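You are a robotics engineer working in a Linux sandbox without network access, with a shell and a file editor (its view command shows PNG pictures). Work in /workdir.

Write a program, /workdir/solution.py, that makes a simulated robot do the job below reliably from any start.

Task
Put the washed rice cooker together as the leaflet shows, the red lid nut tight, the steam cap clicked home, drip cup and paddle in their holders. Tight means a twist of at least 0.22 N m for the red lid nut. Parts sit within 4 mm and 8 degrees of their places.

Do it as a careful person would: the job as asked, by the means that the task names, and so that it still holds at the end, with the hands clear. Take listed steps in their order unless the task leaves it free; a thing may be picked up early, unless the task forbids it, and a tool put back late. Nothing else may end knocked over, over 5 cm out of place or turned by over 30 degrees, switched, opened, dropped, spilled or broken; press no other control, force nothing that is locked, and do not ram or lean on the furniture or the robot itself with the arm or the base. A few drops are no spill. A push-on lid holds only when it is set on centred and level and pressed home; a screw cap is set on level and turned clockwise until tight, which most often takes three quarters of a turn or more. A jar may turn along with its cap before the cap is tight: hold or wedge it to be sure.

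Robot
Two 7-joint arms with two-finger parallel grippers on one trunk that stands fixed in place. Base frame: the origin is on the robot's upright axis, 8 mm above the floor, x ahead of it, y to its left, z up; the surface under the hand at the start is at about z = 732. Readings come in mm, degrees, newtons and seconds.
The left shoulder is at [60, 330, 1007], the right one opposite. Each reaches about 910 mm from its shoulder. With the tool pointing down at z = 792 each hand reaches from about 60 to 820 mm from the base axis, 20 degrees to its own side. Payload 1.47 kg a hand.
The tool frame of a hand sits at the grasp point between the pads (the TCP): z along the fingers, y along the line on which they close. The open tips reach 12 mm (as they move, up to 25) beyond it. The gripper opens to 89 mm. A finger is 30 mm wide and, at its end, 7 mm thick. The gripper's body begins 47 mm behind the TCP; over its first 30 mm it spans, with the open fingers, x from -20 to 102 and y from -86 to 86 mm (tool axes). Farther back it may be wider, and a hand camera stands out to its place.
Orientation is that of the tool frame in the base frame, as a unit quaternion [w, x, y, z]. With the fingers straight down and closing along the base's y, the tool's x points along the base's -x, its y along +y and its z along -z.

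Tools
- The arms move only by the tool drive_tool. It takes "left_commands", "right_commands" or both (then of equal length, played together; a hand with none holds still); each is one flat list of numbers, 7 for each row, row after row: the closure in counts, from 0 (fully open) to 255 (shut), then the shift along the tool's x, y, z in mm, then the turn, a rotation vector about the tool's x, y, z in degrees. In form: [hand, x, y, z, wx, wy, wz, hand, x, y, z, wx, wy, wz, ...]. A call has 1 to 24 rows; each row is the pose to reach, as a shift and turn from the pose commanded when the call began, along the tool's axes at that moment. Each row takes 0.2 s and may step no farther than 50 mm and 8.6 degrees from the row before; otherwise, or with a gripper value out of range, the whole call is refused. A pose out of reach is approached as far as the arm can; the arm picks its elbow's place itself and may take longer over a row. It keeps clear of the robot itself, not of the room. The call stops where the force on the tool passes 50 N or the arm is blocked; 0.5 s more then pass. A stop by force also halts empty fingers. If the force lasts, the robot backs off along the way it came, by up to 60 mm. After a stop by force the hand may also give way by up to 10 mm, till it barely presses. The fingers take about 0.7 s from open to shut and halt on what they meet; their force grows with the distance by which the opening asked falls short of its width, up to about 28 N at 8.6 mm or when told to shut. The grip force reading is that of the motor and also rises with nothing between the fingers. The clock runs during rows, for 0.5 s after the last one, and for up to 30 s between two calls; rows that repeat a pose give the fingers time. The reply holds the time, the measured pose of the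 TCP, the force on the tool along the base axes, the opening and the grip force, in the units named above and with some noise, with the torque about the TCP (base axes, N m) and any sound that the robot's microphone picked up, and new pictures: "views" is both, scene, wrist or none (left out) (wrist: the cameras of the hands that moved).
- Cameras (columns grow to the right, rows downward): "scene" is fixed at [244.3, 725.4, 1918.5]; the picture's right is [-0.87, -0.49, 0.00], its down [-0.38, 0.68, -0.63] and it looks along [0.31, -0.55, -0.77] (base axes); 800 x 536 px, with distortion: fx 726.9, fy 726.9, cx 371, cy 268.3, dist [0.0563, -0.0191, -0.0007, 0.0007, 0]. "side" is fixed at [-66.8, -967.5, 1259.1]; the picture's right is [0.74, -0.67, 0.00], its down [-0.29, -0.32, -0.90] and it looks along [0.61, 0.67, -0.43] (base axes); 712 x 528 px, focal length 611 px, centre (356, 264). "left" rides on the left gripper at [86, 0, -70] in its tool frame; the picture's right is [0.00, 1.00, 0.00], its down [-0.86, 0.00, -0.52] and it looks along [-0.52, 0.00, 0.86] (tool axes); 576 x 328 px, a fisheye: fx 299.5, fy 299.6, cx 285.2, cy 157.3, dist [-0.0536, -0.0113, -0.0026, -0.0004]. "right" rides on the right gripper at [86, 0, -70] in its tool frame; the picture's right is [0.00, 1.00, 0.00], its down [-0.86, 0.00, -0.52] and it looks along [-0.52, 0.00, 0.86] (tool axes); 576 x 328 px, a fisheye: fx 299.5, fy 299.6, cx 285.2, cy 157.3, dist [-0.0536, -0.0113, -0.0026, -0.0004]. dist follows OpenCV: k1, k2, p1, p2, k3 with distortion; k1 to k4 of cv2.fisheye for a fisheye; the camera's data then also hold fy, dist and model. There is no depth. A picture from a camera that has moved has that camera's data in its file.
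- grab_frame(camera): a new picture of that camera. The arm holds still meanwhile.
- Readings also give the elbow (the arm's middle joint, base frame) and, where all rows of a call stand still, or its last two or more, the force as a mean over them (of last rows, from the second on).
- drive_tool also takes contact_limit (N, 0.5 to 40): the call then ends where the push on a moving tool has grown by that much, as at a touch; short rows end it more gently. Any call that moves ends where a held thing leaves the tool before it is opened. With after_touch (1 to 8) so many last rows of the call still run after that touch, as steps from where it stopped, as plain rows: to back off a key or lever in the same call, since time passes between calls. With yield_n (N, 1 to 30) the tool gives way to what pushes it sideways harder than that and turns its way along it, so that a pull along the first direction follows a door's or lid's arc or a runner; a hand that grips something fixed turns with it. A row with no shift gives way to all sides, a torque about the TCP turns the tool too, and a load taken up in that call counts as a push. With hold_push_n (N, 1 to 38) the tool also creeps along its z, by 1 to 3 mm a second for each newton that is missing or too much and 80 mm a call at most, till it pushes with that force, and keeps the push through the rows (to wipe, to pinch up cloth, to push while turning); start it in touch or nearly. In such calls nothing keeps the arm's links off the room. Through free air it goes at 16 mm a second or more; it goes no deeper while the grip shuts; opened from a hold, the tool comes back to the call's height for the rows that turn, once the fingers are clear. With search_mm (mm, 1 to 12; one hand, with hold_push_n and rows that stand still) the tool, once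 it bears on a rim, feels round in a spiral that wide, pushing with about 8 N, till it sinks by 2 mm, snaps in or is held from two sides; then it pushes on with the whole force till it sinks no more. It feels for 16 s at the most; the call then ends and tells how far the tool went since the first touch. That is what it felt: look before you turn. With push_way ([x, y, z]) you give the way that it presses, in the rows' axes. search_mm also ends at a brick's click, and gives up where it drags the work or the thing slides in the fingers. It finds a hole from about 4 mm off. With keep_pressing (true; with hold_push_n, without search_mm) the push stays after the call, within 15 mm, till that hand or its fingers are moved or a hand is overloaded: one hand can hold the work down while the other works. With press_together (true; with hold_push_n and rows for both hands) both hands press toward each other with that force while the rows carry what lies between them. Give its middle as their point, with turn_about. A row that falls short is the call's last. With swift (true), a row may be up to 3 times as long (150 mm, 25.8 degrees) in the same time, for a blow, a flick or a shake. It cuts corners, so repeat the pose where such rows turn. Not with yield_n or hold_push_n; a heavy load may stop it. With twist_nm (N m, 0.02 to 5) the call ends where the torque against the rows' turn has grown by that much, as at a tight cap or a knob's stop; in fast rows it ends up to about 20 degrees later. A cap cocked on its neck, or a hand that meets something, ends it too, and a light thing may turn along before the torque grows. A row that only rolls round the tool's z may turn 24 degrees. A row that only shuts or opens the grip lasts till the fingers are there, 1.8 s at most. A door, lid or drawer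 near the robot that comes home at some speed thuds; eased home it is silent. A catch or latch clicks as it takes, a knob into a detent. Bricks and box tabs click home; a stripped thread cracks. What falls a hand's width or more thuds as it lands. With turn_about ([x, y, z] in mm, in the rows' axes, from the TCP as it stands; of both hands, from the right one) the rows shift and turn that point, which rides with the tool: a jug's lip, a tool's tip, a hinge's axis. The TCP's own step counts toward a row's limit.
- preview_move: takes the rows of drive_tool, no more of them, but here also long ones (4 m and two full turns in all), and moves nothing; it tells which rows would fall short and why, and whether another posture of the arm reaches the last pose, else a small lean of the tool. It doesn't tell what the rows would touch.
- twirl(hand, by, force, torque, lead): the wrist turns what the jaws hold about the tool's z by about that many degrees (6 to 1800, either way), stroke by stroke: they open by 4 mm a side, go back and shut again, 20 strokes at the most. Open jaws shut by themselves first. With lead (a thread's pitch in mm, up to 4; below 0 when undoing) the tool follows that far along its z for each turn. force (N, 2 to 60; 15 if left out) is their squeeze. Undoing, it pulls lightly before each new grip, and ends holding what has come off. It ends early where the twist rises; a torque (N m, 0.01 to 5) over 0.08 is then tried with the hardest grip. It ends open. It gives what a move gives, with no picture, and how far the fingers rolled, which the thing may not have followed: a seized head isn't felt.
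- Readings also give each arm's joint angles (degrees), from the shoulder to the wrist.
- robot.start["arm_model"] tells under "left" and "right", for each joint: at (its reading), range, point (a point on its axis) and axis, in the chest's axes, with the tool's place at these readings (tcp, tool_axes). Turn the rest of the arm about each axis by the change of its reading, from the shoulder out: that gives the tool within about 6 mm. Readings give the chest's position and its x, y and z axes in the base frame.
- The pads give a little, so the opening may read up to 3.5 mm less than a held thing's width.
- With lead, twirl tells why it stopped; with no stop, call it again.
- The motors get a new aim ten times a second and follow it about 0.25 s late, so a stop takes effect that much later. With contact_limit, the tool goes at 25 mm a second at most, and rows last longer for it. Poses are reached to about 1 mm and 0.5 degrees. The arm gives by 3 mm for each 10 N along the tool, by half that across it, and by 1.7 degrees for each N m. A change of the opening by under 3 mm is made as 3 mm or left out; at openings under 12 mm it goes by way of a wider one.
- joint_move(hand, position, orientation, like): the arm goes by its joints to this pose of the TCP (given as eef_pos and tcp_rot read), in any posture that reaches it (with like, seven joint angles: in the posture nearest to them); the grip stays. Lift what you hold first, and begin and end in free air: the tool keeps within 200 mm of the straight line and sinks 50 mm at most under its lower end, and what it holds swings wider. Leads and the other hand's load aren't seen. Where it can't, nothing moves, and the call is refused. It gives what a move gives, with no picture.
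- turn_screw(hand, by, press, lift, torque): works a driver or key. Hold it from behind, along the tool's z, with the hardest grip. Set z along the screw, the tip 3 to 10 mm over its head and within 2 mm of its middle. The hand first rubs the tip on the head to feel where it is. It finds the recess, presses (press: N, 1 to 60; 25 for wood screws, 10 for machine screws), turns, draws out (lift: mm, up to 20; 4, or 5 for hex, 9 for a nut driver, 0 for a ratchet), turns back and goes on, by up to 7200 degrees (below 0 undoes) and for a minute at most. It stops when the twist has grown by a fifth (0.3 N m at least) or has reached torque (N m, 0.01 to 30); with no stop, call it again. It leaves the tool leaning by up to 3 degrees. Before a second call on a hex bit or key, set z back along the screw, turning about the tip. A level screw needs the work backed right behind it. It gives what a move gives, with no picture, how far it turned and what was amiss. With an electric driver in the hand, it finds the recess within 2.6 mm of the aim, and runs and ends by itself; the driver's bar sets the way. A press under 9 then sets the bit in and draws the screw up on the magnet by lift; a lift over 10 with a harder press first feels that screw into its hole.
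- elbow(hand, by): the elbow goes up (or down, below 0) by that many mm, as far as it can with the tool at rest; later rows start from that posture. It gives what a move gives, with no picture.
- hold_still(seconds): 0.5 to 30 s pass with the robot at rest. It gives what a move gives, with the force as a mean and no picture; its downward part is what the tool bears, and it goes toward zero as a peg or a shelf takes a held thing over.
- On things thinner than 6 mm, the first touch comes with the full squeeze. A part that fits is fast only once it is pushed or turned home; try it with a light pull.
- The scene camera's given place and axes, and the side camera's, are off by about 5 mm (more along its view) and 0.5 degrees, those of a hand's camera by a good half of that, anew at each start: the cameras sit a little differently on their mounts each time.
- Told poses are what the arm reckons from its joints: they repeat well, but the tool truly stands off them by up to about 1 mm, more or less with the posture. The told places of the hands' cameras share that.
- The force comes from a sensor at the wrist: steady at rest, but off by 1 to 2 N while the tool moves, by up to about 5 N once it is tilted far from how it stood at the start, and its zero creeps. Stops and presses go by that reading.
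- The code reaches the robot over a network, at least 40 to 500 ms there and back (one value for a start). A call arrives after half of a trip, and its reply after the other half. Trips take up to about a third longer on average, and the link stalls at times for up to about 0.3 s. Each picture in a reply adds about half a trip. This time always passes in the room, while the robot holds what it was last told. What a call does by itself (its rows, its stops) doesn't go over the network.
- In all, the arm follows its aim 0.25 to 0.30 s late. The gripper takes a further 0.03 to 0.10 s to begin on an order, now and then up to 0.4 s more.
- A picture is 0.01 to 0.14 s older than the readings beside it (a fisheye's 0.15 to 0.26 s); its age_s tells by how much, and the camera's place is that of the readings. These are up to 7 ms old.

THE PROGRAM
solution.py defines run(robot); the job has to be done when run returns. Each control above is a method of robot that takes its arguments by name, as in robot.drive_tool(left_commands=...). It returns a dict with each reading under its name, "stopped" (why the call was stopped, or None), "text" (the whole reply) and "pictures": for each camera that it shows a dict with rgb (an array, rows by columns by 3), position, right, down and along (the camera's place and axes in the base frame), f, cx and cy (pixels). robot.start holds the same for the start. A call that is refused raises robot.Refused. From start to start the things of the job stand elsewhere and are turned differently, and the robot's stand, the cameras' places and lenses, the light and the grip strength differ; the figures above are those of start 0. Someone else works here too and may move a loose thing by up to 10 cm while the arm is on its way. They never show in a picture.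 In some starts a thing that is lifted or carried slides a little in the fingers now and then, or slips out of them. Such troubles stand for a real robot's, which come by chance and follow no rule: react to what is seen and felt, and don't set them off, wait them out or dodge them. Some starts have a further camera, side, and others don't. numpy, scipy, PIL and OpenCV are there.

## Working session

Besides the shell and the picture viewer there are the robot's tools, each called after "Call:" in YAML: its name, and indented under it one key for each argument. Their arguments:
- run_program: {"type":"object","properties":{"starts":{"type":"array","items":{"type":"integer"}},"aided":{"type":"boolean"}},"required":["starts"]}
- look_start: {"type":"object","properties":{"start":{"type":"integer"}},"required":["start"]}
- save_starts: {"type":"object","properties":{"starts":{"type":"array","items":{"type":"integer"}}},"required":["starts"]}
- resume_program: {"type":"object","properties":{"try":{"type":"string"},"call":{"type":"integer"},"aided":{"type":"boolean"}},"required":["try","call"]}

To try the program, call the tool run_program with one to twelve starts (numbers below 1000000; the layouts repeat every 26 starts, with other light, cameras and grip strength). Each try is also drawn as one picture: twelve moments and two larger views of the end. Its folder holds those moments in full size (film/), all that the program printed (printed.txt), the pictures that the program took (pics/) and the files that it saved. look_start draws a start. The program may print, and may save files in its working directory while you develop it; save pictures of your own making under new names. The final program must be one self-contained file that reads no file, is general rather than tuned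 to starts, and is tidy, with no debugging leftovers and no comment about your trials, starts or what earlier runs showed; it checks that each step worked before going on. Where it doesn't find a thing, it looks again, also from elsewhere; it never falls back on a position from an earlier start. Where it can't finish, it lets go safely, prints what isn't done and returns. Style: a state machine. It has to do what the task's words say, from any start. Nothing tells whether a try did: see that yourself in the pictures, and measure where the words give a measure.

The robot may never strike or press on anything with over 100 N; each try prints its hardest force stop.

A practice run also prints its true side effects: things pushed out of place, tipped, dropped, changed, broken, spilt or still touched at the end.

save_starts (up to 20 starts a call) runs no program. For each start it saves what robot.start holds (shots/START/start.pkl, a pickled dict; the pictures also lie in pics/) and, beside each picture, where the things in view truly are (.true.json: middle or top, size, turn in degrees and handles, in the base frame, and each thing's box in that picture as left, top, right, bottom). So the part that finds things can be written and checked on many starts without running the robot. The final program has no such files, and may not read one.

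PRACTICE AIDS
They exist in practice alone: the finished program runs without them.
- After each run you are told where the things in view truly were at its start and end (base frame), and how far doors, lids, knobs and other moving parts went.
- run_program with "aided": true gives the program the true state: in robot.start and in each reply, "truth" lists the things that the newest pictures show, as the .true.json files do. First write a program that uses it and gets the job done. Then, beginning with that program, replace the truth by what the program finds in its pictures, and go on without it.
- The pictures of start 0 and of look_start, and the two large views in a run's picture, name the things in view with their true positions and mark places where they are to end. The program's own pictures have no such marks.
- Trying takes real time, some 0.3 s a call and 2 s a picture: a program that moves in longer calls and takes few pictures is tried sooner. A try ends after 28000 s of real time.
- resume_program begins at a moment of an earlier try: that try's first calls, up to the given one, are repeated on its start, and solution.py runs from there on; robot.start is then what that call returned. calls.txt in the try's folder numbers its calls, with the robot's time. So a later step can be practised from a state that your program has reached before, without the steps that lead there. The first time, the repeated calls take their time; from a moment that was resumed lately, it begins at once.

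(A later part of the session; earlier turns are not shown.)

```bash
cd /workdir; cat src/a_geom.py src/b_kit.py
```

```text
"""Puts the washed rice cooker together, part by part, in the order of its leaflet.

Lengths are in mm, angles in degrees, forces in N. A pose is a 4 x 4 matrix in the base frame.
"""
import copy
import itertools
import math
from dataclasses import dataclass, field

import cv2
import numpy as np
from scipy.spatial.transform import Rotation


# ---------------------------------------------------------------- geometry

def vec(*values):
    return np.array(values, float)


UP = vec(0, 0, 1)


def norm(v):
    return np.linalg.norm(v, axis=-1)


def unit(v):
    return v / (norm(v)[..., None] + 1e-12)


def rotation(turn):
    return Rotation.from_rotvec(turn, degrees=True).as_matrix()


def turn_of(matrix):
    return Rotation.from_matrix(matrix[..., :3, :3]).as_rotvec(degrees=True)


def frame(place=(0, 0, 0), turn=(0, 0, 0)):
    pose = np.eye(4)
    pose[:3, :3], pose[:3, 3] = rotation(turn), place
    return pose


def spin(angle):
    return frame(turn=(0, 0, angle))


def shifted(pose, shift):
    moved = pose.copy()
    moved[..., :3, 3] += shift
    return moved


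def apply(pose, points):
    return np.asarray(points, float) @ pose[:3, :3].T + pose[:3, 3]


def bearing(v):
    return np.degrees(np.arctan2(v[..., 1], v[..., 0]))


def wrap(angle):
    return (angle + 180) % 360 - 180


def tilt_of(pose):
    return math.degrees(math.acos(np.clip(pose[2, 2], -1, 1)))


def tool(heading, lean):
    """Fingers down and tipped by lean towards heading, which is the camera's side."""
    return spin(heading) @ frame(turn=(0, -lean, 0)) @ frame(turn=(180, 0, 0))


inv = np.linalg.inv


class Trouble(Exception):
    """A step did not work out."""


# ---------------------------------------------------------------- shapes
# edges(eye) gives rows of a point and its tangent on the lines that a camera at eye can see.

@dataclass
class Ring:
    """Where one of the rings (radius, z) below it stands out farther in the picture, that one takes its place."""
    radius: float
    z: float
    at: tuple = (0, 0)
    below: tuple = ()

    def edges(self, eye=None):
        a = np.linspace(0, 2 * math.pi, 12 + int(self.radius / 2), endpoint=False)
        out, along = np.c_[np.cos(a), np.sin(a), 0 * a], np.c_[-np.sin(a), np.cos(a), 0 * a]
        points = vec(*self.at, self.z) + self.radius * out
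        for radius, z in self.below if eye is not None else ():
            lower = vec(*self.at, z) + radius * out
            beyond = ((lower - points) * np.cross(along, eye - points)).sum(1) > 0
            points[beyond] = lower[beyond]
        return np.c_[points, along]


@dataclass
class Line:
    corners: list

    def edges(self, eye=None):
        corners, rows = np.array(self.corners, float), []
        for a, b in zip(corners, corners[1:]):
            length = norm(b - a)
            trim = min(3 / length, .25)
            rows += [[*(a + t * (b - a)), *unit(b - a)] for t in np.linspace(trim, 1 - trim, 3 + int(length / 12))]
        return np.array(rows)


@dataclass
class Tube:
    outer: float
    low: float
    high: float
    inner: float = -1e3
    at: tuple = (0, 0)

    def distance(self, p):
        r = np.hypot(p[..., 0] - self.at[0], p[..., 1] - self.at[1])
        return outside(np.maximum(r - self.outer, self.inner - r),
                       np.maximum(p[..., 2] - self.high, self.low - p[..., 2]))

    def outline(self):
        return [row[:3] for z in (self.low, self.high) for row in Ring(self.outer, z, self.at).edges()[::2]]

    def edges(self, eye):
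        towards = eye[:2] - self.at
        if norm(towards) < self.outer + .12 * abs(eye[2] - self.high):
            return np.zeros((0, 6))
        side = math.degrees(math.acos(self.outer / norm(towards)))
        return np.vstack([Line(apply(frame((*self.at, 0), (0, 0, bearing(towards) + angle)),
                                     [(self.outer, 0, self.low), (self.outer, 0, self.high)])).edges()
                          for angle in (side, -side)])


@dataclass
class Box:
    x: tuple
    y: tuple
    z: tuple
    bevel: float = 0
    draft: float = 0
    ways: tuple = (0, 1, 2)

    def distance(self, p):
        return outside(*(np.maximum(p[..., i] - high, low - p[..., i])
                         for i, (low, high) in enumerate((self.x, self.y, self.z))))

    def outline(self):
        return list(itertools.product(*(np.linspace(low, high, 2 + int((high - low) / 45))
                                        for low, high in (self.x, self.y, self.z))))

    def edges(self, eye):
        spans = np.array([self.x, self.y, self.z], float)
        middle, half, axes = spans.mean(1), np.ptp(spans, axis=1) / 2 - self.bevel, np.eye(3)
        rows = [np.zeros((0, 6))]
        for i, a, b in itertools.product(self.ways, (-1, 1), (-1, 1)):
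            faces = np.array([a * axes[i - 1], b * axes[i - 2]])
            point = middle + faces.sum(0) * half
            if np.prod(faces @ (eye - point)) < 0:
                out = unit(np.cross(axes[i], eye - point))
                point += self.bevel * out * np.sign(out @ faces.sum(0))
                ends = np.array([point - axes[i] * half, point + axes[i] * half])
                ends[:, :2] -= np.sign(ends - middle)[:, :2] * self.draft * (self.z[1] - ends[:, 2:])
                rows.append(Line(ends).edges())
        return np.vstack(rows)


def outside(*gaps):
    gaps = np.stack(gaps)
    return np.sqrt((np.maximum(gaps, 0) ** 2).sum(0)) + np.minimum(gaps.max(0), 0)


# ---------------------------------------------------------------- the kit
# Each thing is described standing upright, with its foot at z = 0 and x pointing away from the user.

ROUND = tuple(range(0, 360, 15))
TWOFOLD = (0, 180)
ASKEW = 8
WARMER, REDDER = vec(7, -7, 0), vec(1.8, -1.8, 0)
LIGHTER, DARKER, PALER = vec(1.5, 1.5, 1.5), vec(1.5, -2.4, -.4), vec(7, -6, 1)


@dataclass
class Blob:
    """Round a thing's middle, there is more colour at radius inner than at outer; its solids from first on have it."""
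    inner: float
    outer: float
    colour: np.ndarray
    first: int = 0


@dataclass
class Hold:
    """A family of grips on a part in rest: the pads close on width round point, and stay above point's height.

    They open by play more. With touch, the tips first feel for what is under them and back off by that much.
    """
    point: tuple
    width: float
    headings: tuple
    leans: tuple
    play: float = 14
    cost: float = 0
    seats: bool = True
    touch: float = None
    rest: np.ndarray = field(default_factory=frame)


@dataclass
class Part:
    """Solids take up room; marks are edges to see, the outline first; middle is a height on the axis.

    The part slides by entry into its seat on host; it may do so at cant, which takes less reach.
    It is carried at slant, and may come to hang lower by sag.
    """
    label: str
    solids: list
    marks: list
    middle: float
    blobs: list
    turns: tuple = (0,)
    holds: list = ()
    host: str = None
    seat: np.ndarray = None
    entry: float = 0
    sag: float = 30
    slant: np.ndarray = field(default_factory=frame)
    cant: np.ndarray = field(default_factory=frame)
    on_block: np.ndarray = None
    points_at: tuple = None
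    rests: list = ()
    underside: list = ()

    def __post_init__(self):
        self.hull = np.array([point for solid in self.solids for point in solid.outline()])
        self.radius = norm(self.hull - self.middle * UP).max()

    def centre(self, pose):
        return apply(pose, self.middle * UP)

    def attitudes(self):
        """The ways in which the part can lie on the origin."""
        return [spin(heading) @ rest for rest in self.rests or [frame()]
                for heading in ((0,) if self.turns == ROUND and tilt_of(rest) % 180 < 1 else range(0, 360, 30))]

    def level(self, pose):
        """A frame with the base's axes at the middle of the part, in the frame of the part at pose."""
        return inv(pose) @ frame(self.centre(pose))


def rectangle(x, y, z):
    return Line([(x, y, z), (-x, y, z), (-x, -y, z), (x, -y, z), (x, y, z)])


def pair(box):
    return [box, Box(box.x, (-box.y[1], -box.y[0]), box.z, box.bevel)]


def tipped(tilt, middle, height, roll=0):
    """A rest in which a part is tilted towards x, with its middle at height over the origin."""
    return frame((0, 0, height), (0, tilt, 0)) @ frame((0, 0, -middle), (0, 0, roll))


def shifting(point, width, rest):
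    """Grips with which to turn a lying part, and wide ones with which to fetch it askew out of a tight spot."""
    return [Hold(point, width, TWOFOLD, (0,), cost=3, seats=False, rest=rest),
            Hold(point, width, range(0, 360, 30), (15, 25, 38, 52, 65), 30, cost=ASKEW, seats=False, rest=rest)]


def righting(width, side, over):
    """Grips for a round part that lies on its side, stands in a tight spot or stands on its head."""
    return [*shifting((0, 0, 4), width, side),
            Hold((0, 0, 9), width, (0, 5, -5), range(8, 70, 6), cost=ASKEW, seats=False),
            Hold((width / 2 - 19, 0, 3), width, (0,), (55, 62, 68), cost=2, seats=False, rest=over)]


POSTS = pair(Box((93.9, 106.7), (8.8, 18), (124, 149.2), 1.5))
HOLDERS = [Box((-29, 29), (113, 143), (46.7, 75), .5), Box((-33.2, 33.2), (-137.8, -122.2), (27.7, 70.5), .5)]
EARS = pair(Box((-20, 20), (93, 105.9), (92.8, 112), 2.5))
HANDLE = Box((-58, -44.2), (-25.9, 25.9), (24, 39.8), 2.5)
POT_SLANT = frame((0, -76, 0), (12, 0, 0)) @ frame((0, 79, 0))  # held level by one ear, it prises the fingers open
NUT_SIDE, NUT_OVER = tipped(90, 12, 19.5), tipped(180, 12, 11.5)
CAP_SIDE, CAP_OVER = tipped(90, 19, 19), tipped(180, 19, 7)
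PIN_SIDE, PIN_OVER = tipped(83, 24.5, 7.5), tipped(180, 24.5, 4.5)
WEIGHT_SIDE, WEIGHT_OVER = tipped(90, 13, 13), tipped(180, 13, 12.5)
PADDLE_FLAT = tipped(88.2, 32, 3.8)
CUP_SIDE, CUP_END, CUP_OVER = tipped(90, 24, 10.5, 90), tipped(90, 24, 24.5), tipped(180, 24, 24, 90)
CUP_TURNS = [tipped(angle, 24, 24) for angle in (0, 90, 180, 270)]

KIT = {
    'body': Part(
        'cooker body',
        [Tube(108, 0, 118, 81), Tube(101, 0, 123, 85), Tube(90, 0, 33), Box((-125, -90), (-56, 56), (0, 100)),
         Box((-20, 20), (-125, 115), (40, 66)), *POSTS, *HOLDERS],
        [Ring(101.8, 125.4), Ring(80.95, 121.2), *POSTS, *HOLDERS],
        124, [Blob(92, 150, WARMER)]),
    'block': Part(
        'draining block',
        [Box((-65, 65), (-50, 50), (0, 22)), Box((27, 43), (-35, 35), (0, 42))],
        [rectangle(65, 50, 22)],
        22, [], TWOFOLD),
    'pot': Part(
        'inner pot',
        [Tube(79, 0, 94, 75.5), Tube(88, 90, 94, 75.5), Tube(79, 0, 3), *EARS],
        [Ring(87.9, 94.3), Ring(75.4, 94.3), *EARS],
        94, [Blob(72, 105, DARKER)], TWOFOLD,
        [Hold((0, 100, 94.3), 12, TWOFOLD, range(0, 91, 10), touch=0)],
        'body', frame((0, 0, 35)), 92, sag=35, slant=POT_SLANT),
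    'insert': Part(
        'steaming insert',
        [Tube(68.5, 0, 16), Tube(5, 16, 44), Tube(8, 44, 61.5)],
        [Ring(68.7, 16.5), Tube(7.9, 44, 60.5), Ring(8.05, 60.5)],
        16, [Blob(58, 82, WARMER), Blob(28, 82, WARMER)], ROUND,
        [Hold((0, 0, 38), 16, (0,), (0, 8, 15, 22))],
        'pot', frame((0, 0, 4)), 92),
    'gasket': Part(
        'sealing gasket',
        [Tube(87.3, 8, 14, 70), Tube(74, 0, 14, 70)],
        [Ring(87.7, 13.4, below=((87.5, 8),)), Ring(69.9, 12.3)],
        14, [Blob(78, 102, WARMER), Blob(78, 52, WARMER)], ROUND,
        [Hold((0, 78.3, 6.7), 19, TWOFOLD, (0, 15, 30))],
        'pot', frame((0, 0, 88)), 8),
    'plate': Part(
        'pressure plate',
        [Tube(86.5, 6, 10), Tube(68, 0, 10), Tube(7, 10, 47), Tube(4.7, 10, 53, at=(52, 0)),
         Box((85, 105.5), (-7.6, 7.6), (6, 10))],
        [Ring(87, 9.2), Line([(87, -7.6, 10), (105.5, -7.6, 10), (105.5, 7.6, 10), (87, 7.6, 10)]),
         Tube(4.7, 12, 53, at=(52, 0)), Ring(4.8, 52.2, (52, 0)), Tube(7, 12, 30)],
        10, [Blob(75, 100, WARMER), Blob(35, 100, WARMER)], (0,),
        [Hold((0, 0, 13), 14, ROUND, (0, 15, 30, 45, 55, 65))],
        'gasket', frame((0, 0, 7.6)), 14, points_at=(100, 0, 0)),
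    'lid': Part(
        'lid shell',
        [Tube(88, 0, 19), Tube(85, 0, 23), HANDLE],
        [Ring(86.2, 22, below=((88, 18.5), (88, 0))), Ring(7.8, 24), Ring(5.5, 24, (52, 0)), Ring(5.4, 24, (12, 52)),
         Ring(9.4, 24, (12, 52)), Ring(8.5, 24, (12, -52)), HANDLE],
        23, [Blob(74, 108, WARMER), Blob(74, 108, LIGHTER), Blob(28, 108, LIGHTER)], (0,),
        [Hold((-51, 0, 26), 14, (90, 270), (0, 15, -15, 30)),
         Hold((-51, 0, 26), 14, (90, 270), (0, 15, -15), play=8, cost=1)],
        'plate', frame((0, 0, 9.4)), 44),
    'nut': Part(
        'red lid nut',
        [Tube(19.8, 6, 23), Tube(13.7, 0, 6)],
        [Ring(19.05, 23.3)],
        12, [Blob(9, 42, REDDER)], ROUND,
        [Hold((0, 0, 5), 41, (0,), (0, 12, 25, 40)),
         Hold((4, 0, 7), 41, (180,), (58, 65), cost=2, rest=NUT_SIDE), *righting(41, NUT_SIDE, NUT_OVER)],
        'lid', frame((0, 0, 24)), 14,
        rests=[frame(), NUT_SIDE, NUT_OVER], underside=[Ring(20, 6), Ring(13.7, 0), Tube(20, 6, 22)]),
    'cap': Part(
        'steam cap',
        [Tube(19, 12, 22), Tube(12.5, 12, 27), Tube(8, 0, 12)],
        [Ring(19.1, 22.5), Ring(9.7, 26.3), Ring(8.2, 26.3), Ring(5.2, 26.3), Ring(3.7, 26.3)],
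        19, [Blob(13, 32, DARKER)], ROUND,
        [Hold((0, 0, 15), 38, (0,), (0, 15, 30, 45, 55)),
         Hold((9, 0, 7), 38, (0,), (0,), cost=4, rest=CAP_SIDE),
         Hold((11, 0, 4), 38, (0,), (-15,), cost=3, rest=CAP_SIDE), *righting(38, CAP_SIDE, CAP_OVER)],
        'lid', frame((12, -52, 12)), 12, on_block=frame((-35, -20, 10)),
        rests=[frame(), tipped(47.5, 19, 18.7), CAP_SIDE, CAP_OVER],
        underside=[Ring(19.2, 12), Tube(19.2, 12, 22), Ring(8.1, 0), Tube(8.1, 0, 12)]),
    'pin': Part(
        'float pin',
        [Tube(7, 20, 29), Tube(4.5, 0, 20)],
        [Ring(7.1, 28.7, below=((7.1, 20),)), Tube(4.6, 0, 17), Ring(4.5, 0)],
        24.5, [Blob(3, 18, REDDER)], ROUND,
        [Hold((0, 0, 21), 14, (0,), (0, 15, 30, 45, 55)), Hold((11.5, 0, 2), 14, (0,), (0,), cost=4, rest=PIN_SIDE),
         *shifting((-5, 0, 2), 14, PIN_SIDE),
         Hold((-14, 0, 1.5), 9, (0,), (50, 55, 62), cost=2, seats=False, rest=PIN_OVER)],
        'lid', frame((12, 52, 4)), 20, on_block=frame((-40, 25, 5)),
        rests=[frame(), PIN_SIDE, PIN_OVER], underside=[Ring(7, 20), Tube(7.1, 20, 29)]),
    'weight': Part(
        'pressure weight',
        [Tube(13, 0, 17), Tube(13, 17, 23.5), Tube(7, 17, 25.5)],
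        [Ring(13.1, 23.9, below=((12.85, .2),)), Tube(12.8, 0, 23), Ring(13, 16.5)],
        13, [Blob(6, 32, DARKER, 1), Blob(6, 32, WARMER)], ROUND,
        [Hold((0, 0, 6), 26, (0,), (0, 15, 30, 45)),
         Hold((3, 0, 2), 26, (180,), (58, 65), cost=2, rest=WEIGHT_SIDE), *righting(26, WEIGHT_SIDE, WEIGHT_OVER)],
        'lid', frame((52, 0, 28)), 16, rests=[frame(), WEIGHT_SIDE, WEIGHT_OVER], underside=[Ring(12.85, .2)]),
    'paddle': Part(
        'rice paddle',
        [Box((-2.6, 2.6), (-27.5, 27.5), (0, 55)), Box((-2.6, 2.6), (-18, 18), (55, 68)),
         Box((-4.5, 4.5), (-8.8, 8.8), (68, 164.5))],
        [Box((-4.6, 4.6), (-10.6, 10.6), (80, 160), .8, draft=(0, .022), ways=(2,)),
         Box((-4.6, 4.6), (-7, 7), (76, 164.6), .8, ways=(1,)), Line([(0, -20, -.4), (0, 20, -.4)]),
         Box((-3.2, 3.2), (-27.7, 27.7), (8, 54.6), 1, ways=(2,)),
         *(Line([(x, side * 27.8, 54.6), (x, side * 9.5, 81)]) for side in (-1, 1) for x in (-2.7, 2.7))],
        32, [Blob(17, 48, WARMER), Blob(17, 48, LIGHTER)], TWOFOLD,
        [Hold((0, 0, 130), 20, (0,), (0, -20, -40)), Hold((0, 0, 130), 20, (0,), (20, 40), seats=False),
         Hold((93, 0, 1.5), 20, (180,), (25, 35, 45, 55), touch=1.5, rest=PADDLE_FLAT),
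         *shifting((100, 0, 1.5), 20, PADDLE_FLAT), *shifting((0, 0, 1), 56, PADDLE_FLAT)],
        'body', frame((0, -130, 30), (0, 0, 90)), 41, sag=60, on_block=frame((35, 0, 5), (0, -1.1, 0)),
        rests=[PADDLE_FLAT]),
    'cup': Part(
        'drip cup',
        [Box((-22, 22), (-8, 8), (0, 1.5)), *pair(Box((-22, 22), (9.5, 10.7), (12, 47.5))),
         *(Box(x, (-8, 8), (12, 47.5)) for x in ((-24.7, -23.5), (23.5, 24.7)))],
        [rectangle(24.8, 10.8, 47.4), rectangle(23.2, 9.2, 47.4), rectangle(23.3, 9.3, .5),
         Box((-24.8, 24.8), (-10.8, 10.8), (0, 48), 3.3, draft=.023, ways=(2,))],
        24, [Blob(7, 48, PALER)], TWOFOLD,
        [Hold((0, 5, 37), 50, (90,), (0, 10, 15, 20)), Hold((0, -3, 37), 50, (90,), (0, 15)),
         Hold((0, 0, 37), 50, (90,), (30, 45, 60)), Hold((0, 0, 30), 22, (0,), (0, 15, 30, 45)),
         Hold((-14, 0, 30), 22, (0,), (35, 45, 55, 65), cost=1),
         Hold((-10, 0, 28), 22, (-45, -30, -15, 15, 30, 45), (45, 55, 65), play=50, cost=ASKEW, seats=False),
         Hold((0, 0, 2), 49, (180,), (55, 62), cost=2, seats=False, rest=CUP_SIDE),
         Hold((2, 0, 18), 21, (180,), (55, 62), cost=2, seats=False, rest=CUP_END),
         *shifting((0, 0, 3), 49, CUP_SIDE), *shifting((0, 0, 22), 21, CUP_END),
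         Hold((-7, 0, 14), 49, (0,), (62, 68), cost=2, seats=False, rest=CUP_OVER),
         Hold((0, 0, 18), 21, (90,), (0, 55, 62), cost=2, seats=False, rest=CUP_OVER)],
        'body', frame((0, 128, 50)), 25, cant=tipped(-6, 10, 12), rests=[frame(), CUP_SIDE, CUP_END, CUP_OVER]),
}
ORDER = [name for name, part in KIT.items() if part.host]
ON_BLOCK = [name for name, part in KIT.items() if part.on_block is not None]
SEARCH_ORDER = ['gasket', 'lid', 'pot', 'body', 'insert', 'plate', 'nut', 'block', 'weight', 'cup']
```

```bash
cd /workdir; cat src/d_arm.py; 
```

```text
# ---------------------------------------------------------------- the arms

OPEN = 88.8
CAMERA_AT = vec(86, 0, -70)
CAMERA_ALONG = vec(-.52, 0, .86)
PAD = vec(0, 0, 15)
STRAIGHT_WRIST = 10


def tip_reach(opening):
    """How far the fingertips stand beyond the TCP: they swing forward as they close."""
    return math.sqrt(55 ** 2 - (opening / 2 - 9) ** 2) - 30.5


OPEN_FINGERS = [Line([(x, side * y, z) for x, y, z in corners]) for side in (-1, 1) for corners in (
    [(14, 44, 10), (-14, 44, 10), (-14, 44.1, -24)], [(15, 47, 10.75), (15, 55, 10.75)],
    [(15, 52.2, 11), (15, 52.2, -4)])]


def finger_boxes(opening):
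    """What the fingers hide from their camera, in the tool frame."""
    tip, pad = tip_reach(opening), opening / 2
    return [Box((-x, x), sorted((side * (pad + inner), side * (pad + outer))), (tip - back, tip - front))
            for side in (-1, 1)
            for x, inner, outer, front, back in
            ((15.5, 0, 10, 0, 40), (17, 3, 16, 22, 60), (19, 8, 25, 42, 75), (19, 8, 50, 60, 80))]


def hand_spheres(opening):
    """The hand as spheres (x, y, z, radius) in the tool frame."""
    tip, pad = tip_reach(opening), opening / 2
    finger = [(x, pad + 4, tip - back, 4) for x in (-12, 0, 12) for back in (3, 14)]
    finger += [(x, pad + 11, tip - back, 4) for x in (-3, 3) for back in (13, 26)]
    finger += [(x, pad + 6, tip - 28, 6) for x in (-10, 10)]
    finger += [(x, y, z, r) for x in (-10, 10) for y, z, r in
               ((pad + 10, tip - 45, 8), (pad + 24, tip - 60, 10), (pad / 2 + 45, -68, 16))]
    spheres = finger + [(x, -y, z, r) for x, y, z, r in finger]
    spheres += [(0, y, -68, 22) for y in (-24, 0, 24)]
    spheres += [(0, 0, -112, 42), (48, 0, -92, 24), (86, 0, -68, 23), (88, 0, -95, 25), (-38, 0, -148, 36),
                (0, 0, -165, 48), (0, 0, -215, 50), (0, 0, -260, 50)]
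    return np.array(spheres, float)


class Chain:
    """Kinematics of one arm, for many postures at once."""

    def __init__(self, start, side):
        model = start['arm_model'][side]
        chest = shifted(frame(), start['chest position'])
        chest[:3, :3] = np.transpose(start['chest axes'])
        self.zero = vec(*model['at'])
        self.low, self.high = np.transpose(model['range'])
        self.points = apply(chest, model['point'])
        self.axes = unit(np.array(model['axis']) @ chest[:3, :3].T)
        self.tool = chest @ frame(model['tcp'], turn_of(np.transpose(model['tool_axes'])))
        self.shoulder = self.points[0]
        self.roll_sense = round(self.axes[6] @ self.tool[:3, 2])

    def forward(self, joints):
        """Tool poses, and a point and the direction of each joint's axis."""
        pose = np.tile(np.eye(4), (len(joints), 1, 1))
        points, axes = [], []
        for point, axis, angle in zip(self.points, self.axes, (joints - self.zero).T):
            points.append(pose[:, :3, :3] @ point + pose[:, :3, 3])
            axes.append(pose[:, :3, :3] @ axis)
            step = np.tile(np.eye(4), (len(joints), 1, 1))
            step[:, :3, :3] = rotation(angle[:, None] * axis)
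            step[:, :3, 3] = point - step[:, :3, :3] @ point
            pose = pose @ step
        return pose @ self.tool, np.stack(points, 1), np.stack(axes, 1)

    def stretch(self, poses):
        """About how far the wrist is from the shoulder in each of the tool's poses."""
        return norm(poses[:, :3, 3] - 247 * poses[:, :3, 2] - self.shoulder)

    def between(self, start, end, shares):
        """Poses and joints at these shares of the way by the joints from one (pose, joints) to another."""
        weights = np.c_[1 - shares, shares]
        poses, joints = map(np.array, zip(start, end))
        offsets = (poses - self.forward(joints)[0])[:, :3, 3]
        return shifted(self.forward(weights @ joints)[0], weights @ offsets), weights @ joints

    def solve(self, poses, seed=None, rise=0):
        """Elbow-up joint angles for the poses, and how strained each is (inf: out of reach, or when raised by rise)."""
        poses = np.asarray(poses)
        joints = np.zeros((len(poses), 7)) + (vec(0, 10, 0, 90, 0, 60, 0) if seed is None else seed)
        if seed is None:
            joints[:, 0] = self.axes[0, 2] * bearing(poses[:, :3, 3] - 200 * poses[:, :3, 2] - self.shoulder)
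        ease = vec(1, 1, .05, 1, 1, 1, 3)
        for _ in range(45):
            now, points, axes = self.forward(joints)
            miss = np.c_[poses[:, :3, 3] - now[:, :3, 3],
                         200 * np.radians(turn_of(poses[:, :3, :3] @ now[:, :3, :3].transpose(0, 2, 1)))]
            if norm(miss).max() < .05:
                break
            slopes = np.concatenate([np.cross(axes, now[:, None, :3, 3] - points), 200 * axes], 2)
            eased = slopes * ease[:, None]
            step = eased @ np.linalg.solve(slopes.transpose(0, 2, 1) @ eased + 50 * np.eye(6), miss[..., None])
            step = np.degrees(step[..., 0])
            step *= np.minimum(1, 15 / (np.abs(step[:, :6]).max(1, keepdims=True) + 1e-9))
            joints += step
            joints[:, 6] = wrap(joints[:, 6])
            joints[:, :6] = np.clip(joints[:, :6], self.low[:6], self.high[:6])
        reach = np.maximum(norm(points[:, 5] - self.shoulder), norm(points[:, 5] + rise * UP - self.shoulder))
        room = np.minimum(joints - self.low, self.high - joints).min(1)
        strain = (np.maximum(reach - 590, 0) / 35) ** 2 + (np.maximum(300 - reach, 0) / 50) ** 2 \
            + (joints[:, 4] / 90) ** 2 + (joints[:, 6] / 130) ** 2 + (np.maximum(joints[:, 5] - 110, 0) / 30) ** 2 \
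            + np.clip((2 * STRAIGHT_WRIST - joints[:, 5]) / STRAIGHT_WRIST, 0, 2.5)
        return joints, np.where((norm(miss) < .5) & (reach < (643 if rise else 647)) & (room > 6), strain, np.inf)


class Arm:
    """One arm: its latest readings, the pose that it was last told, and its moves."""

    def __init__(self, robot, side):
        self.robot, self.side = robot, side
        self.chain = Chain(robot.start, side)
        self.closure, self.heard = 0, ''
        self.read(robot.start)
        self.aim = self.pose

    def read(self, reply):
        w, x, y, z = reply[self.side + '_tcp_rot']
        self.pose = frame(reply[self.side + '_eef_pos'], Rotation.from_quat([x, y, z, w]).as_rotvec(degrees=True))
        self.joints = vec(*reply[self.side + '_joint angles'])
        self.force = vec(*reply[self.side + '_contact_force'])
        self.torque = vec(*reply[self.side + '_wrist_torque'])
        self.width = reply[self.side + '_width']
        self.stopped = reply['stopped'] or ('out of reach' if 'out of reach' in reply['text'] else None)
        self.heard += ' '.join(line for line in reply['text'].splitlines() if 'heard' in line)

    def drive(self, poses, **options):
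        rows = [[self.closure, *step[:3, 3], *turn_of(step)] for step in inv(self.aim) @ np.array(poses)]
        self.read(self.robot.drive_tool(**{self.side + '_commands': np.ravel(rows).tolist()}, **options))
        self.aim = self.pose if self.stopped else poses[-1]

    def glide(self, goal, stride=20, twist=6, point=vec(0, 0, 0), **options):
        """Goes to goal with point (tool frame) on a straight line; tells whether it got there without a stop."""
        start = self.aim
        shift, turn = apply(goal, point) - apply(start, point), turn_of(inv(start) @ goal)
        count = max(1, math.ceil(max(norm((goal - start)[:3, 3]) / stride, norm(turn) / twist)))
        poses = [shifted(start @ frame(point, turn * t), shift * t) @ frame(-point)
                 for t in np.arange(1, count + 1) / count]
        for first in range(0, count, 24):
            self.drive(poses[first:first + 24], **options)
            if self.stopped:
                return False
        return True

    def nudge(self, shift, stride=20, **options):
        return self.glide(shifted(self.aim, shift), stride, **options)

    def settle(self, goal, point):
        """Works off the joints' friction until the readings put point (tool frame) where goal has it."""
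        for gain in (.8, .6, .5, .5, .5):
            miss, turn = apply(goal, point) - apply(self.pose, point), turn_of(inv(self.pose) @ goal)
            if norm(miss[:2]) < .45 and abs(miss[2]) < 1 and norm(turn) < .6:
                return
            if norm(miss) > 8:
                raise Trouble('the %s arm does not get to its place' % self.side)
            aim = self.aim @ frame(point, turn * gain * (norm(turn) > .3)) @ frame(-vec(*point))
            self.glide(shifted(aim, miss * gain))

    def reach(self, goal, point):
        self.glide(goal)
        self.settle(goal, point)

    def sink(self, goal, limit, stride=4, up=UP):
        """Goes straight against up to goal's level; tells whether something that bears limit stopped it."""
        for _ in range(4):
            before = self.pose
            if self.nudge((goal - self.pose)[:3, 3] @ up * up, stride, contact_limit=limit):
                return False
            if (before - self.pose)[:3, 3] @ up < 1:
                break
        return True

    def screw(self, angle, twist, pitch=0, **options):
        """Rolls the hand by angle, following a thread; tells whether it got there without a stop."""
        steps = np.linspace(0, angle, 1 + max(1, math.ceil(abs(angle) / twist)))[1:]
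        self.drive([self.aim @ frame((0, 0, pitch * step / 360), (0, 0, step)) for step in steps], **options)
        return not self.stopped

    def swing(self, pose, joints, splits=3):
        """Goes to pose by the joints; in halves where the robot refuses that way, or it bows too far to be kept to."""
        way, postures = self.chain.between((self.aim, self.joints), (pose, joints), np.linspace(0, 1, 9))
        places = way[:, :3, 3]
        dip, bow = places[[0, -1], 2].min() - places[:, 2].min(), norm(places - np.linspace(*places[[0, -1]], 9)).max()
        x, y, z, w = Rotation.from_matrix(pose[:3, :3]).as_quat().tolist()
        if not splits or (dip < 30 and bow < 150):
            try:
                self.read(self.robot.joint_move(hand=self.side, position=pose[:3, 3].tolist(),
                                                orientation=[w, x, y, z], like=joints.tolist()))
                self.aim = self.pose if self.stopped else pose
                return self.check_way()
            except self.robot.Refused:
                if not splits:
                    raise
        self.swing(way[4], postures[4], splits - 1)
        self.swing(pose, joints, splits - 1)

    def ferry(self, start, end, **options):
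        """Goes from one (pose, joints) to another, starting and ending softly so that a load is not shaken loose."""
        probe, _ = self.chain.between(start, end, np.linspace(0, 1, 11))
        steps = inv(probe[:-1]) @ probe[1:]
        count = 3 + 10 * max(norm(steps[:, :3, 3]).max() / 20, norm(turn_of(steps)).max() / 4.5)
        legs = math.ceil(count / 24)
        eased = np.sin(np.linspace(0, math.pi / 2, 1 + math.ceil(count / legs))[1:]) ** 2
        for leg in range(legs):
            self.drive(self.chain.between(start, end, (leg + eased) / legs)[0], **options)
            self.check_way()

    def check_way(self):
        if self.stopped:
            raise Trouble('the %s arm was stopped on its way: %s' % (self.side, self.stopped))

    def fingers(self, opening):
        closure = round(float(np.clip(255 * (1 - opening / OPEN), 0, 255)))
        if closure != self.closure:
            self.closure = closure
            self.drive([self.aim])

    def picture(self):
        self.read(self.robot.hold_still(seconds=.5))
        return self.robot.grab_frame(camera=self.side)['pictures'][self.side]
```

```bash
cd /workdir; cat src/e_plan.py
```

```text
# ---------------------------------------------------------------- planning

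DETOUR = 5
GLANCES = [(0, 22), (45, 55), (-45, 55), (0, 38), (0, 55), (0, 5), (0, 68)]


@dataclass
class Grip:
    """The hand's pose in the frame of the part that it holds."""
    pose: np.ndarray
    hold: Hold
    cost: float

    @property
    def opening(self):
        return self.hold.width + self.hold.play


@dataclass
class Stance:
    """An arm's posture with which it has a grip on a part that lies at pose."""
    pose: np.ndarray
    joints: np.ndarray
    cost: float


@dataclass
class Move:
    """It ends in the part's 'seat', at a 'relay' on the way there or, after trouble, 'aside'; or it is a 'drag'."""
    side: str
    grip: Grip
    pick: Stance
    put: Stance
    kind: str = 'relay'
    hover: float = 30
    cant: np.ndarray = field(default_factory=frame)

    @property
    def cost(self):
        return self.grip.cost + self.pick.cost + self.put.cost


def grips_of(part):
    grips = []
    for hold in part.holds:
        for heading, lean in itertools.product(hold.headings, hold.leans):
            hand, tip = tool(heading, lean), tip_reach(hold.width)
            bite = apply(hand, (-13 * np.clip(lean / 40, -1, 1), 0, tip - max(abs(lean) - 50, 0) * .35))
            bite[2] = apply(hand, [(-15, 0, tip), (15, 0, tip)])[:, 2].min()
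            skew = 0 if hold.cost < ASKEW else abs(wrap(2 * heading)) / 2
            pose = inv(hold.rest) @ shifted(hand, hold.point - bite)
            grips.append(Grip(pose, hold, hold.cost + (lean / 45) ** 2 + skew / 15))
    return grips


def way_off(hand):
    """The steepest way in which a hand can leave a grip, sliding along its pads."""
    return unit(UP - hand[..., 2, 1:2] * hand[..., :3, 1])


def repeats(hands, tried):
    """For each of the hand's poses, how many of the tried ones have the fingers in much the same place."""
    return sum((norm((hands - hand)[:, :3, 3]) < 30) & (abs(hands[:, :3, 1] @ hand[:3, 1]) > .94) for hand in tried)


class Planner:
    """Chooses grips, resting spots and ways for the arms."""

    def __init__(self, world, chains):
        self.world, self.chains = world, chains
        self.area = None

    def arm_gap(self, side, poses, joints, opening, skip=(), extra=None, slim=1):
        """Room round the hand in each pose, and with joints round the forearm; the fingers' counts slim times."""
        spheres = hand_spheres(opening)
        centres, radii = spheres[:, :3] @ poses[:, :3, :3].transpose(0, 2, 1) + poses[:, None, :3, 3], spheres[:, 3]
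        if joints is not None:
            tools, points, _ = self.chains[side].forward(joints)
            forearm = np.linspace(points[:, 5], points[:, 3], 5, axis=1) + (poses - tools)[:, None, :3, 3]
            centres, radii = np.concatenate([centres, forearm], 1), np.r_[radii, [55] * 5]
        gap = np.minimum(self.world.gap(centres, skip, extra), centres[..., 2] - self.world.table) - radii
        return (gap * np.where(radii < 7, slim, 1)).min(1)

    def stances(self, name, side, grip, poses, rise=50, shunned=()):
        """For each of the poses, the best way to have this grip on the part there and to lift it by rise.

        The fingers rather keep away from where the shunned poses of the hand have them.
        """
        part, chain = KIT[name], self.chains[side]
        options = (np.array(poses)[:, None] @ np.array([spin(turn) for turn in part.turns])).reshape(-1, 4, 4)
        hands = options @ grip.pose
        joints, cost = np.zeros((len(options), 7)), np.full(len(options), np.inf)
        near = (hands[:, 2, 2] < .05) & (chain.stretch(hands) < 720) \
            & (abs(hands[:, 2, 1]) < np.where(abs(options[:, 2, 2]) < .2, .2, .6))
        if near.any():
            joints[near], cost[near] = chain.solve(hands[near], rise=rise)
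            if tilt_of(part.slant):
                cost[near] += chain.solve(options[near] @ part.slant @ grip.pose, joints[near], rise)[1] / 4
        cost += 2 * repeats(hands, shunned)
        found = []
        for pose, rows in zip(poses, np.arange(len(options)).reshape(len(poses), -1)):
            some = rows[np.isfinite(cost[rows])]
            if len(some):
                gap = self.arm_gap(side, hands[some], joints[some], grip.opening, extra={name: pose}, slim=3)
                cost[some] += np.where(gap > 1, 4 / np.maximum(gap, 1), np.inf) + 3 * abs(hands[some, 2, 1])
            best = rows[cost[rows].argmin()]
            found.append(Stance(options[best], joints[best], cost[best]))
        return found

    def viewpoints(self, place, distance, skip, used):
        """(side, pose, joints) from which a hand's camera has the place in the middle of its picture.

        The best come first, but for as many as have been used before.
        """
        found = []
        for side, chain in sorted(self.chains.items(), key=lambda item: norm(place - item[1].shoulder)):
            hands = np.array([tool(bearing(place - chain.shoulder) + aside, lean) for aside, lean in GLANCES])
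            hands[:, :3, 3] = place - hands[:, :3, :3] @ (CAMERA_AT + distance * CAMERA_ALONG)
            joints, strain = chain.solve(hands)
            usable = np.isfinite(strain) & (self.arm_gap(side, hands, joints, OPEN) > 30)
            found += [(side, hands[i], joints[i]) for i in np.flatnonzero(usable)]
        found = [found[(used + i) % len(found)] for i in range(len(found))]
        found.sort(key=lambda viewpoint: not self.world.in_sight(place, apply(viewpoint[1], CAMERA_AT), skip))
        return found if len(found) > 2 or distance > 450 else found + self.viewpoints(place, distance + 70, skip, used)

    def poke(self, name, place, preferred, opening, tips):
        """The best (side, pose, tip) to come down on a place of a part; tips has a point of the tool for each lean."""
        options = []
        for (side, chain), (lean, tip) in itertools.product(self.chains.items(), tips.items()):
            hands = np.array([tool(bearing(place - chain.shoulder) + aside, lean) for aside in range(-90, 91, 30)])
            hands[:, :3, 3] = place - hands[:, :3, :3] @ tip
            joints, strain = chain.solve(hands, rise=40)
            gap = self.arm_gap(side, hands, joints, opening, (name,), slim=3)
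            cost = strain + np.where(gap > 6, 10 / np.maximum(gap, 6), np.inf) + lean / 100 + 2 * (side != preferred)
            options += [(cost[i], side, hands[i], tip) for i in np.flatnonzero(np.isfinite(cost))]
        if not options:
            raise Trouble('no way found to touch the %s' % KIT[name].label)
        return min(options, key=lambda option: option[0])[1:]

    def free_spots(self, name):
        """Poses in which the part can rest on the table, within reach of both arms and no more upset than it is."""
        part, spots, chosen = KIT[name], [], []
        upset = max(tilt_of(self.world.poses[name]), tilt_of(part.attitudes()[0])) + 15
        attitudes = [pose for pose in part.attitudes() if tilt_of(pose) < upset]
        places = itertools.product(range(400, 720, 40), range(-440, 441, 40))
        for place in sorted(places, key=lambda place: math.dist(place, (520, 0))):
            if len(chosen) < 8 and all(math.dist(place, other) > 110 for other in chosen):
                for pose in frame((*place, self.world.table)) @ attitudes:
                    points = apply(pose, part.hull)
                    room = self.world.gap(np.vstack([points, points.mean(0)]), (name,)).min()
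                    if room > 30 and self.on_table(points):
                        spots.append(pose)
                        chosen += [place] * (place not in chosen)
        return spots

    def on_table(self, points):
        return all(cv2.pointPolygonTest(self.area, (x, y), False) >= 0 for x, y, _ in points)

    def mark_table(self):
        """Whatever lies between the things as they were found is table."""
        feet = [apply(pose, KIT[name].solids[0].outline()) for name, pose in self.world.poses.items()]
        self.area = cv2.convexHull(np.vstack(feet)[:, :2].astype(np.float32))

    def next_move(self, name, goal, failed):
        """The move that takes the part to goal or, where no grip suits both ends, to a resting spot on the way there.

        The grips of the failed moves are avoided.
        """
        part, moves = KIT[name], []
        hover, tried = part.entry + part.sag, [move.pick.pose @ move.grip.pose for move in failed]
        for side, grip in itertools.product(self.chains, grips_of(part)):
            grip.cost += sum(side == move.side and np.allclose(grip.pose, move.grip.pose) for move in failed) ** 2 / 2
            pick, = self.stances(name, side, grip, [self.world.poses[name]], shunned=tried)
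            for cant in [frame()] + [part.cant] * (tilt_of(part.cant) > 0):
                put, = self.stances(name, side, grip, [goal @ cant], hover)
                put.cost += tilt_of(cant) if grip.hold.seats else np.inf
                if np.isfinite(put.cost):
                    break
            turn = inv(goal @ cant) @ put.pose
            moves.append(Move(side, grip, pick, put, 'seat', hover, inv(turn) @ cant @ turn))
        best = min(moves, key=lambda move: move.cost)
        spots = self.free_spots(name) if best.cost > DETOUR else []
        if spots:
            best = self.by_way_of(name, moves, spots)
        if not np.isfinite(best.cost):
            drags = [self.drag(name, side, *pinch) for side in self.chains for pinch in self.pinches(name, side, tried)]
            best = min([best, *drags], key=lambda move: move.cost)
        if not np.isfinite(best.cost):
            raise Trouble('no grip found for the %s' % part.label)
        return best

    def pinches(self, name, side, tried):
        """The easiest few (grip, stance) with a fingertip's hold on a small part's middle or on a large part's rim."""
        part, pose, chain = KIT[name], self.world.poses[name], self.chains[side]
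        points = apply(pose, part.hull)
        if points[:, 2].min() > self.world.table + 6 or self.world.gap(points, (name,)).min() < -3:
            return []
        middle = points.mean(0)
        places = middle + np.outer((0, 3), UP) if part.rests else apply(pose, .94 * part.marks[0].edges()[::3, :3])
        attitudes = np.array([tool(bearing(middle - chain.shoulder) + aside, 40 + lean) @ spin(roll)
                              for aside, lean, roll in grid((84, 12), (35, 7), (30, 15))])
        widths = np.ptp(points @ attitudes[:, :3, 1].T, axis=0) if part.rests else np.full(len(attitudes), 20)
        found = []
        for width in range(8, 73, 4):
            hold = Hold(middle, width, (), (), cost=ASKEW, seats=False)
            bites = [frame((x, 0, 5 - tip_reach(width))) for x in (0, 10)]
            hands = np.vstack([shifted(attitudes[abs(widths - width) <= 2] @ bite, place)
                               for bite in bites for place in places])
            hands = hands[chain.stretch(hands) < 650]
            for rise in (0, 15, 30, 45):
                raised = shifted(hands, rise * way_off(hands))
                hands = hands[self.arm_gap(side, raised, None, width + hold.play, slim=3) > 5]
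            if len(hands):
                joints, cost = chain.solve(hands, rise=45)
                gap = self.arm_gap(side, hands, joints, width + hold.play, slim=3)
                cost += np.where(gap > 5, 20 / gap, np.inf) + 5 * abs(hands[:, 2, 1]) + 2 * repeats(hands, tried)
                found += [(Grip(inv(pose) @ hands[i], hold, ASKEW), Stance(pose, joints[i], cost[i]))
                          for i in np.flatnonzero(np.isfinite(cost))]
        return sorted(found, key=lambda pinch: pinch[1].cost)[:6]

    def drag(self, name, side, grip, pick):
        """The move that best slides a pinched part towards the shoulder, into the open and square to the arm."""
        part, chain = KIT[name], self.chains[side]
        changes, clear = np.array(grid((90, 22.5), (90, 22.5), 0, 0, 0, (24, 12))), True
        least = min(self.world.gap(apply(pick.pose, part.hull), (name,)).min() - 1, 6)
        for share in np.arange(1, 7) / 6:
            poses = varied(pick.pose, share * changes, part.level(pick.pose))
            joints, strain = chain.solve(poses @ grip.pose, pick.joints, 45)
            room = self.world.gap(np.array([apply(pose, part.hull) for pose in poses]), (name,)).min(1)
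            clear &= np.isfinite(strain) & (room > least) \
                & (self.arm_gap(side, poses @ grip.pose, joints, grip.opening, (name,), slim=3) > 4)
        outward = poses[:, :3] @ vec(0, 0, part.middle, 1) - chain.shoulder
        skew = abs(wrap(2 * (bearing(poses[:, :3, 0]) - bearing(outward)))) / 2 * (not part.rests)
        cost = np.where(clear, strain / 4 + (norm(outward) + 3 * skew - 2 * np.minimum(room, 50)) / 20, np.inf)
        best = cost.argmin()
        return Move(side, grip, pick, Stance(poses[best], joints[best], cost[best]), 'drag')

    def by_way_of(self, name, moves, spots):
        """The first of the cheapest series of moves, where the grip may be changed at any of the spots."""
        upset = tilt_of(self.world.poses[name]) + 15
        moves = sorted(moves, key=lambda move: move.grip.cost + move.pick.cost)[:8] \
            + sorted(moves, key=lambda move: move.grip.cost + move.put.cost)[:8] \
            + [move for move in moves if move.grip.hold.cost < ASKEW and 45 < tilt_of(move.grip.hold.rest) < upset]
        stances = [self.stances(name, move.side, move.grip, spots) + [move.put] for move in moves]
        costs = np.array([[stance.cost for stance in row] for row in stances])
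        grips, to_go = vec(*(move.grip.cost for move in moves)), np.r_[[np.inf] * len(spots), 0]
        for _ in range(3):
            to_go[:-1] = DETOUR / 2 + (costs[:, :-1].T + grips + (costs + to_go).min(1)).min(1)
        totals = (costs + to_go).T + grips + [move.pick.cost for move in moves]
        spot, way = np.unravel_index(totals.argmin(), totals.shape)
        if spot == len(spots) or not np.isfinite(totals.min()):
            return moves[way]
        return Move(moves[way].side, moves[way].grip, moves[way].pick, stances[way][spot])

    def way_out(self, name, move):
        """A move that ends the given one on a free spot of the table or, failing that, where it began.

        It comes down from high enough for the part to hang anyhow, where the arm reaches that high.
        """
        high = min(norm(apply(inv(move.grip.pose), KIT[name].hull) - PAD).max() + 15, 180)
        for spots, hover in itertools.product((self.free_spots(name), [move.pick.pose]), (high, min(high, 90))):
            put = min(self.stances(name, move.side, move.grip, spots, hover) if spots else [],
                      key=lambda stance: stance.cost, default=None)
            if put and np.isfinite(put.cost):
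                return Move(move.side, move.grip, move.pick, put, 'aside', hover)
        return Move(move.side, move.grip, move.pick, move.pick, 'aside', 50)

    def way_up(self, name, pose, up):
        """The shortest shift along the table after which nothing is in the way of lifting the part along up."""
        shifts = np.array(grid((32, 8), (32, 8), 0))
        column = apply(pose, KIT[name].hull) + np.arange(5, 130, 12)[:, None, None] * up
        gaps = self.world.gap(column + shifts[:, None, None], (name,)).min((1, 2))
        return shifts[(np.minimum(gaps, 8) - norm(shifts) / 8).argmax()]

    def route(self, arm, goal, joints, load, gentle):
        """Legs from one (pose, joints) to the next of a low way to goal that keeps the arm and its load clear.

        A load is (name, pose in hand). A gentle way rises and falls in straight lines.
        """
        chain, start, end = arm.chain, (arm.aim, arm.joints), (goal, joints)
        skip = load[:1] if load else ()

        def room(poses, postures):
            gap = self.arm_gap(arm.side, poses, postures, min(arm.width, OPEN), skip)
            if load:
                points = np.array([apply(pose @ load[1], KIT[load[0]].hull) for pose in poses])
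                gap = np.minimum(gap, self.world.leeway(points, load[0]).min(1))
            return gap

        def raised(pose, seed):
            """The pose itself and some above it, drawn towards the shoulder where they are out of reach."""
            inward = unit((chain.shoulder - pose[:3, 3]) * (1, 1, 0))
            found = [(0, (pose, seed))]
            for rise in (40, 90, 140, 200, 270, 340):
                poses = [shifted(pose, rise * UP + back * inward) for back in (0, 12, 30, 60, 110)]
                postures, strain = chain.solve(poses, found[-1][1][1], rise=1)
                found += [(rise, (poses[i], postures[i])) for i in np.flatnonzero(np.isfinite(strain))[:1]]
            return found

        ends = room(*map(np.array, zip(start, end)))
        pairs = sorted(itertools.product(raised(*start), raised(*end)),
                       key=lambda pair: sum(rise + 30 * (rise > 0) for rise, _ in pair)
                       + 2 * bool(load) * max(pose[2, 3] for _, (pose, _) in pair))
        for margin, slope in ((min(KIT[load[0]].sag, 45) if load else 22, .25), (15, .1), (6, .05)):
            for (rise, out), (fall, over) in pairs:
                up, down = ((out[0], arm.joints), (over[0], joints)) if gentle else (out, over)
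                legs = [(start, up)] * (rise > 0) + [(out, over)] + [(down, end)] * (fall > 0)
                poses, postures = map(np.concatenate, zip(*(
                    chain.between(a, b, np.linspace(0, 1, 6 + int(np.abs(b[1] - a[1]).max() / 2))) for a, b in legs)))
                needed = np.minimum(ends[0] - 4 + slope * norm((poses - poses[0])[:, :2, 3]),
                                    ends[1] - 4 + slope * norm((poses - poses[-1])[:, :2, 3]))
                if (room(poses, postures) > np.minimum(needed, margin)).all():
                    return legs
        raise Trouble('no clear way for the %s arm' % arm.side)
```

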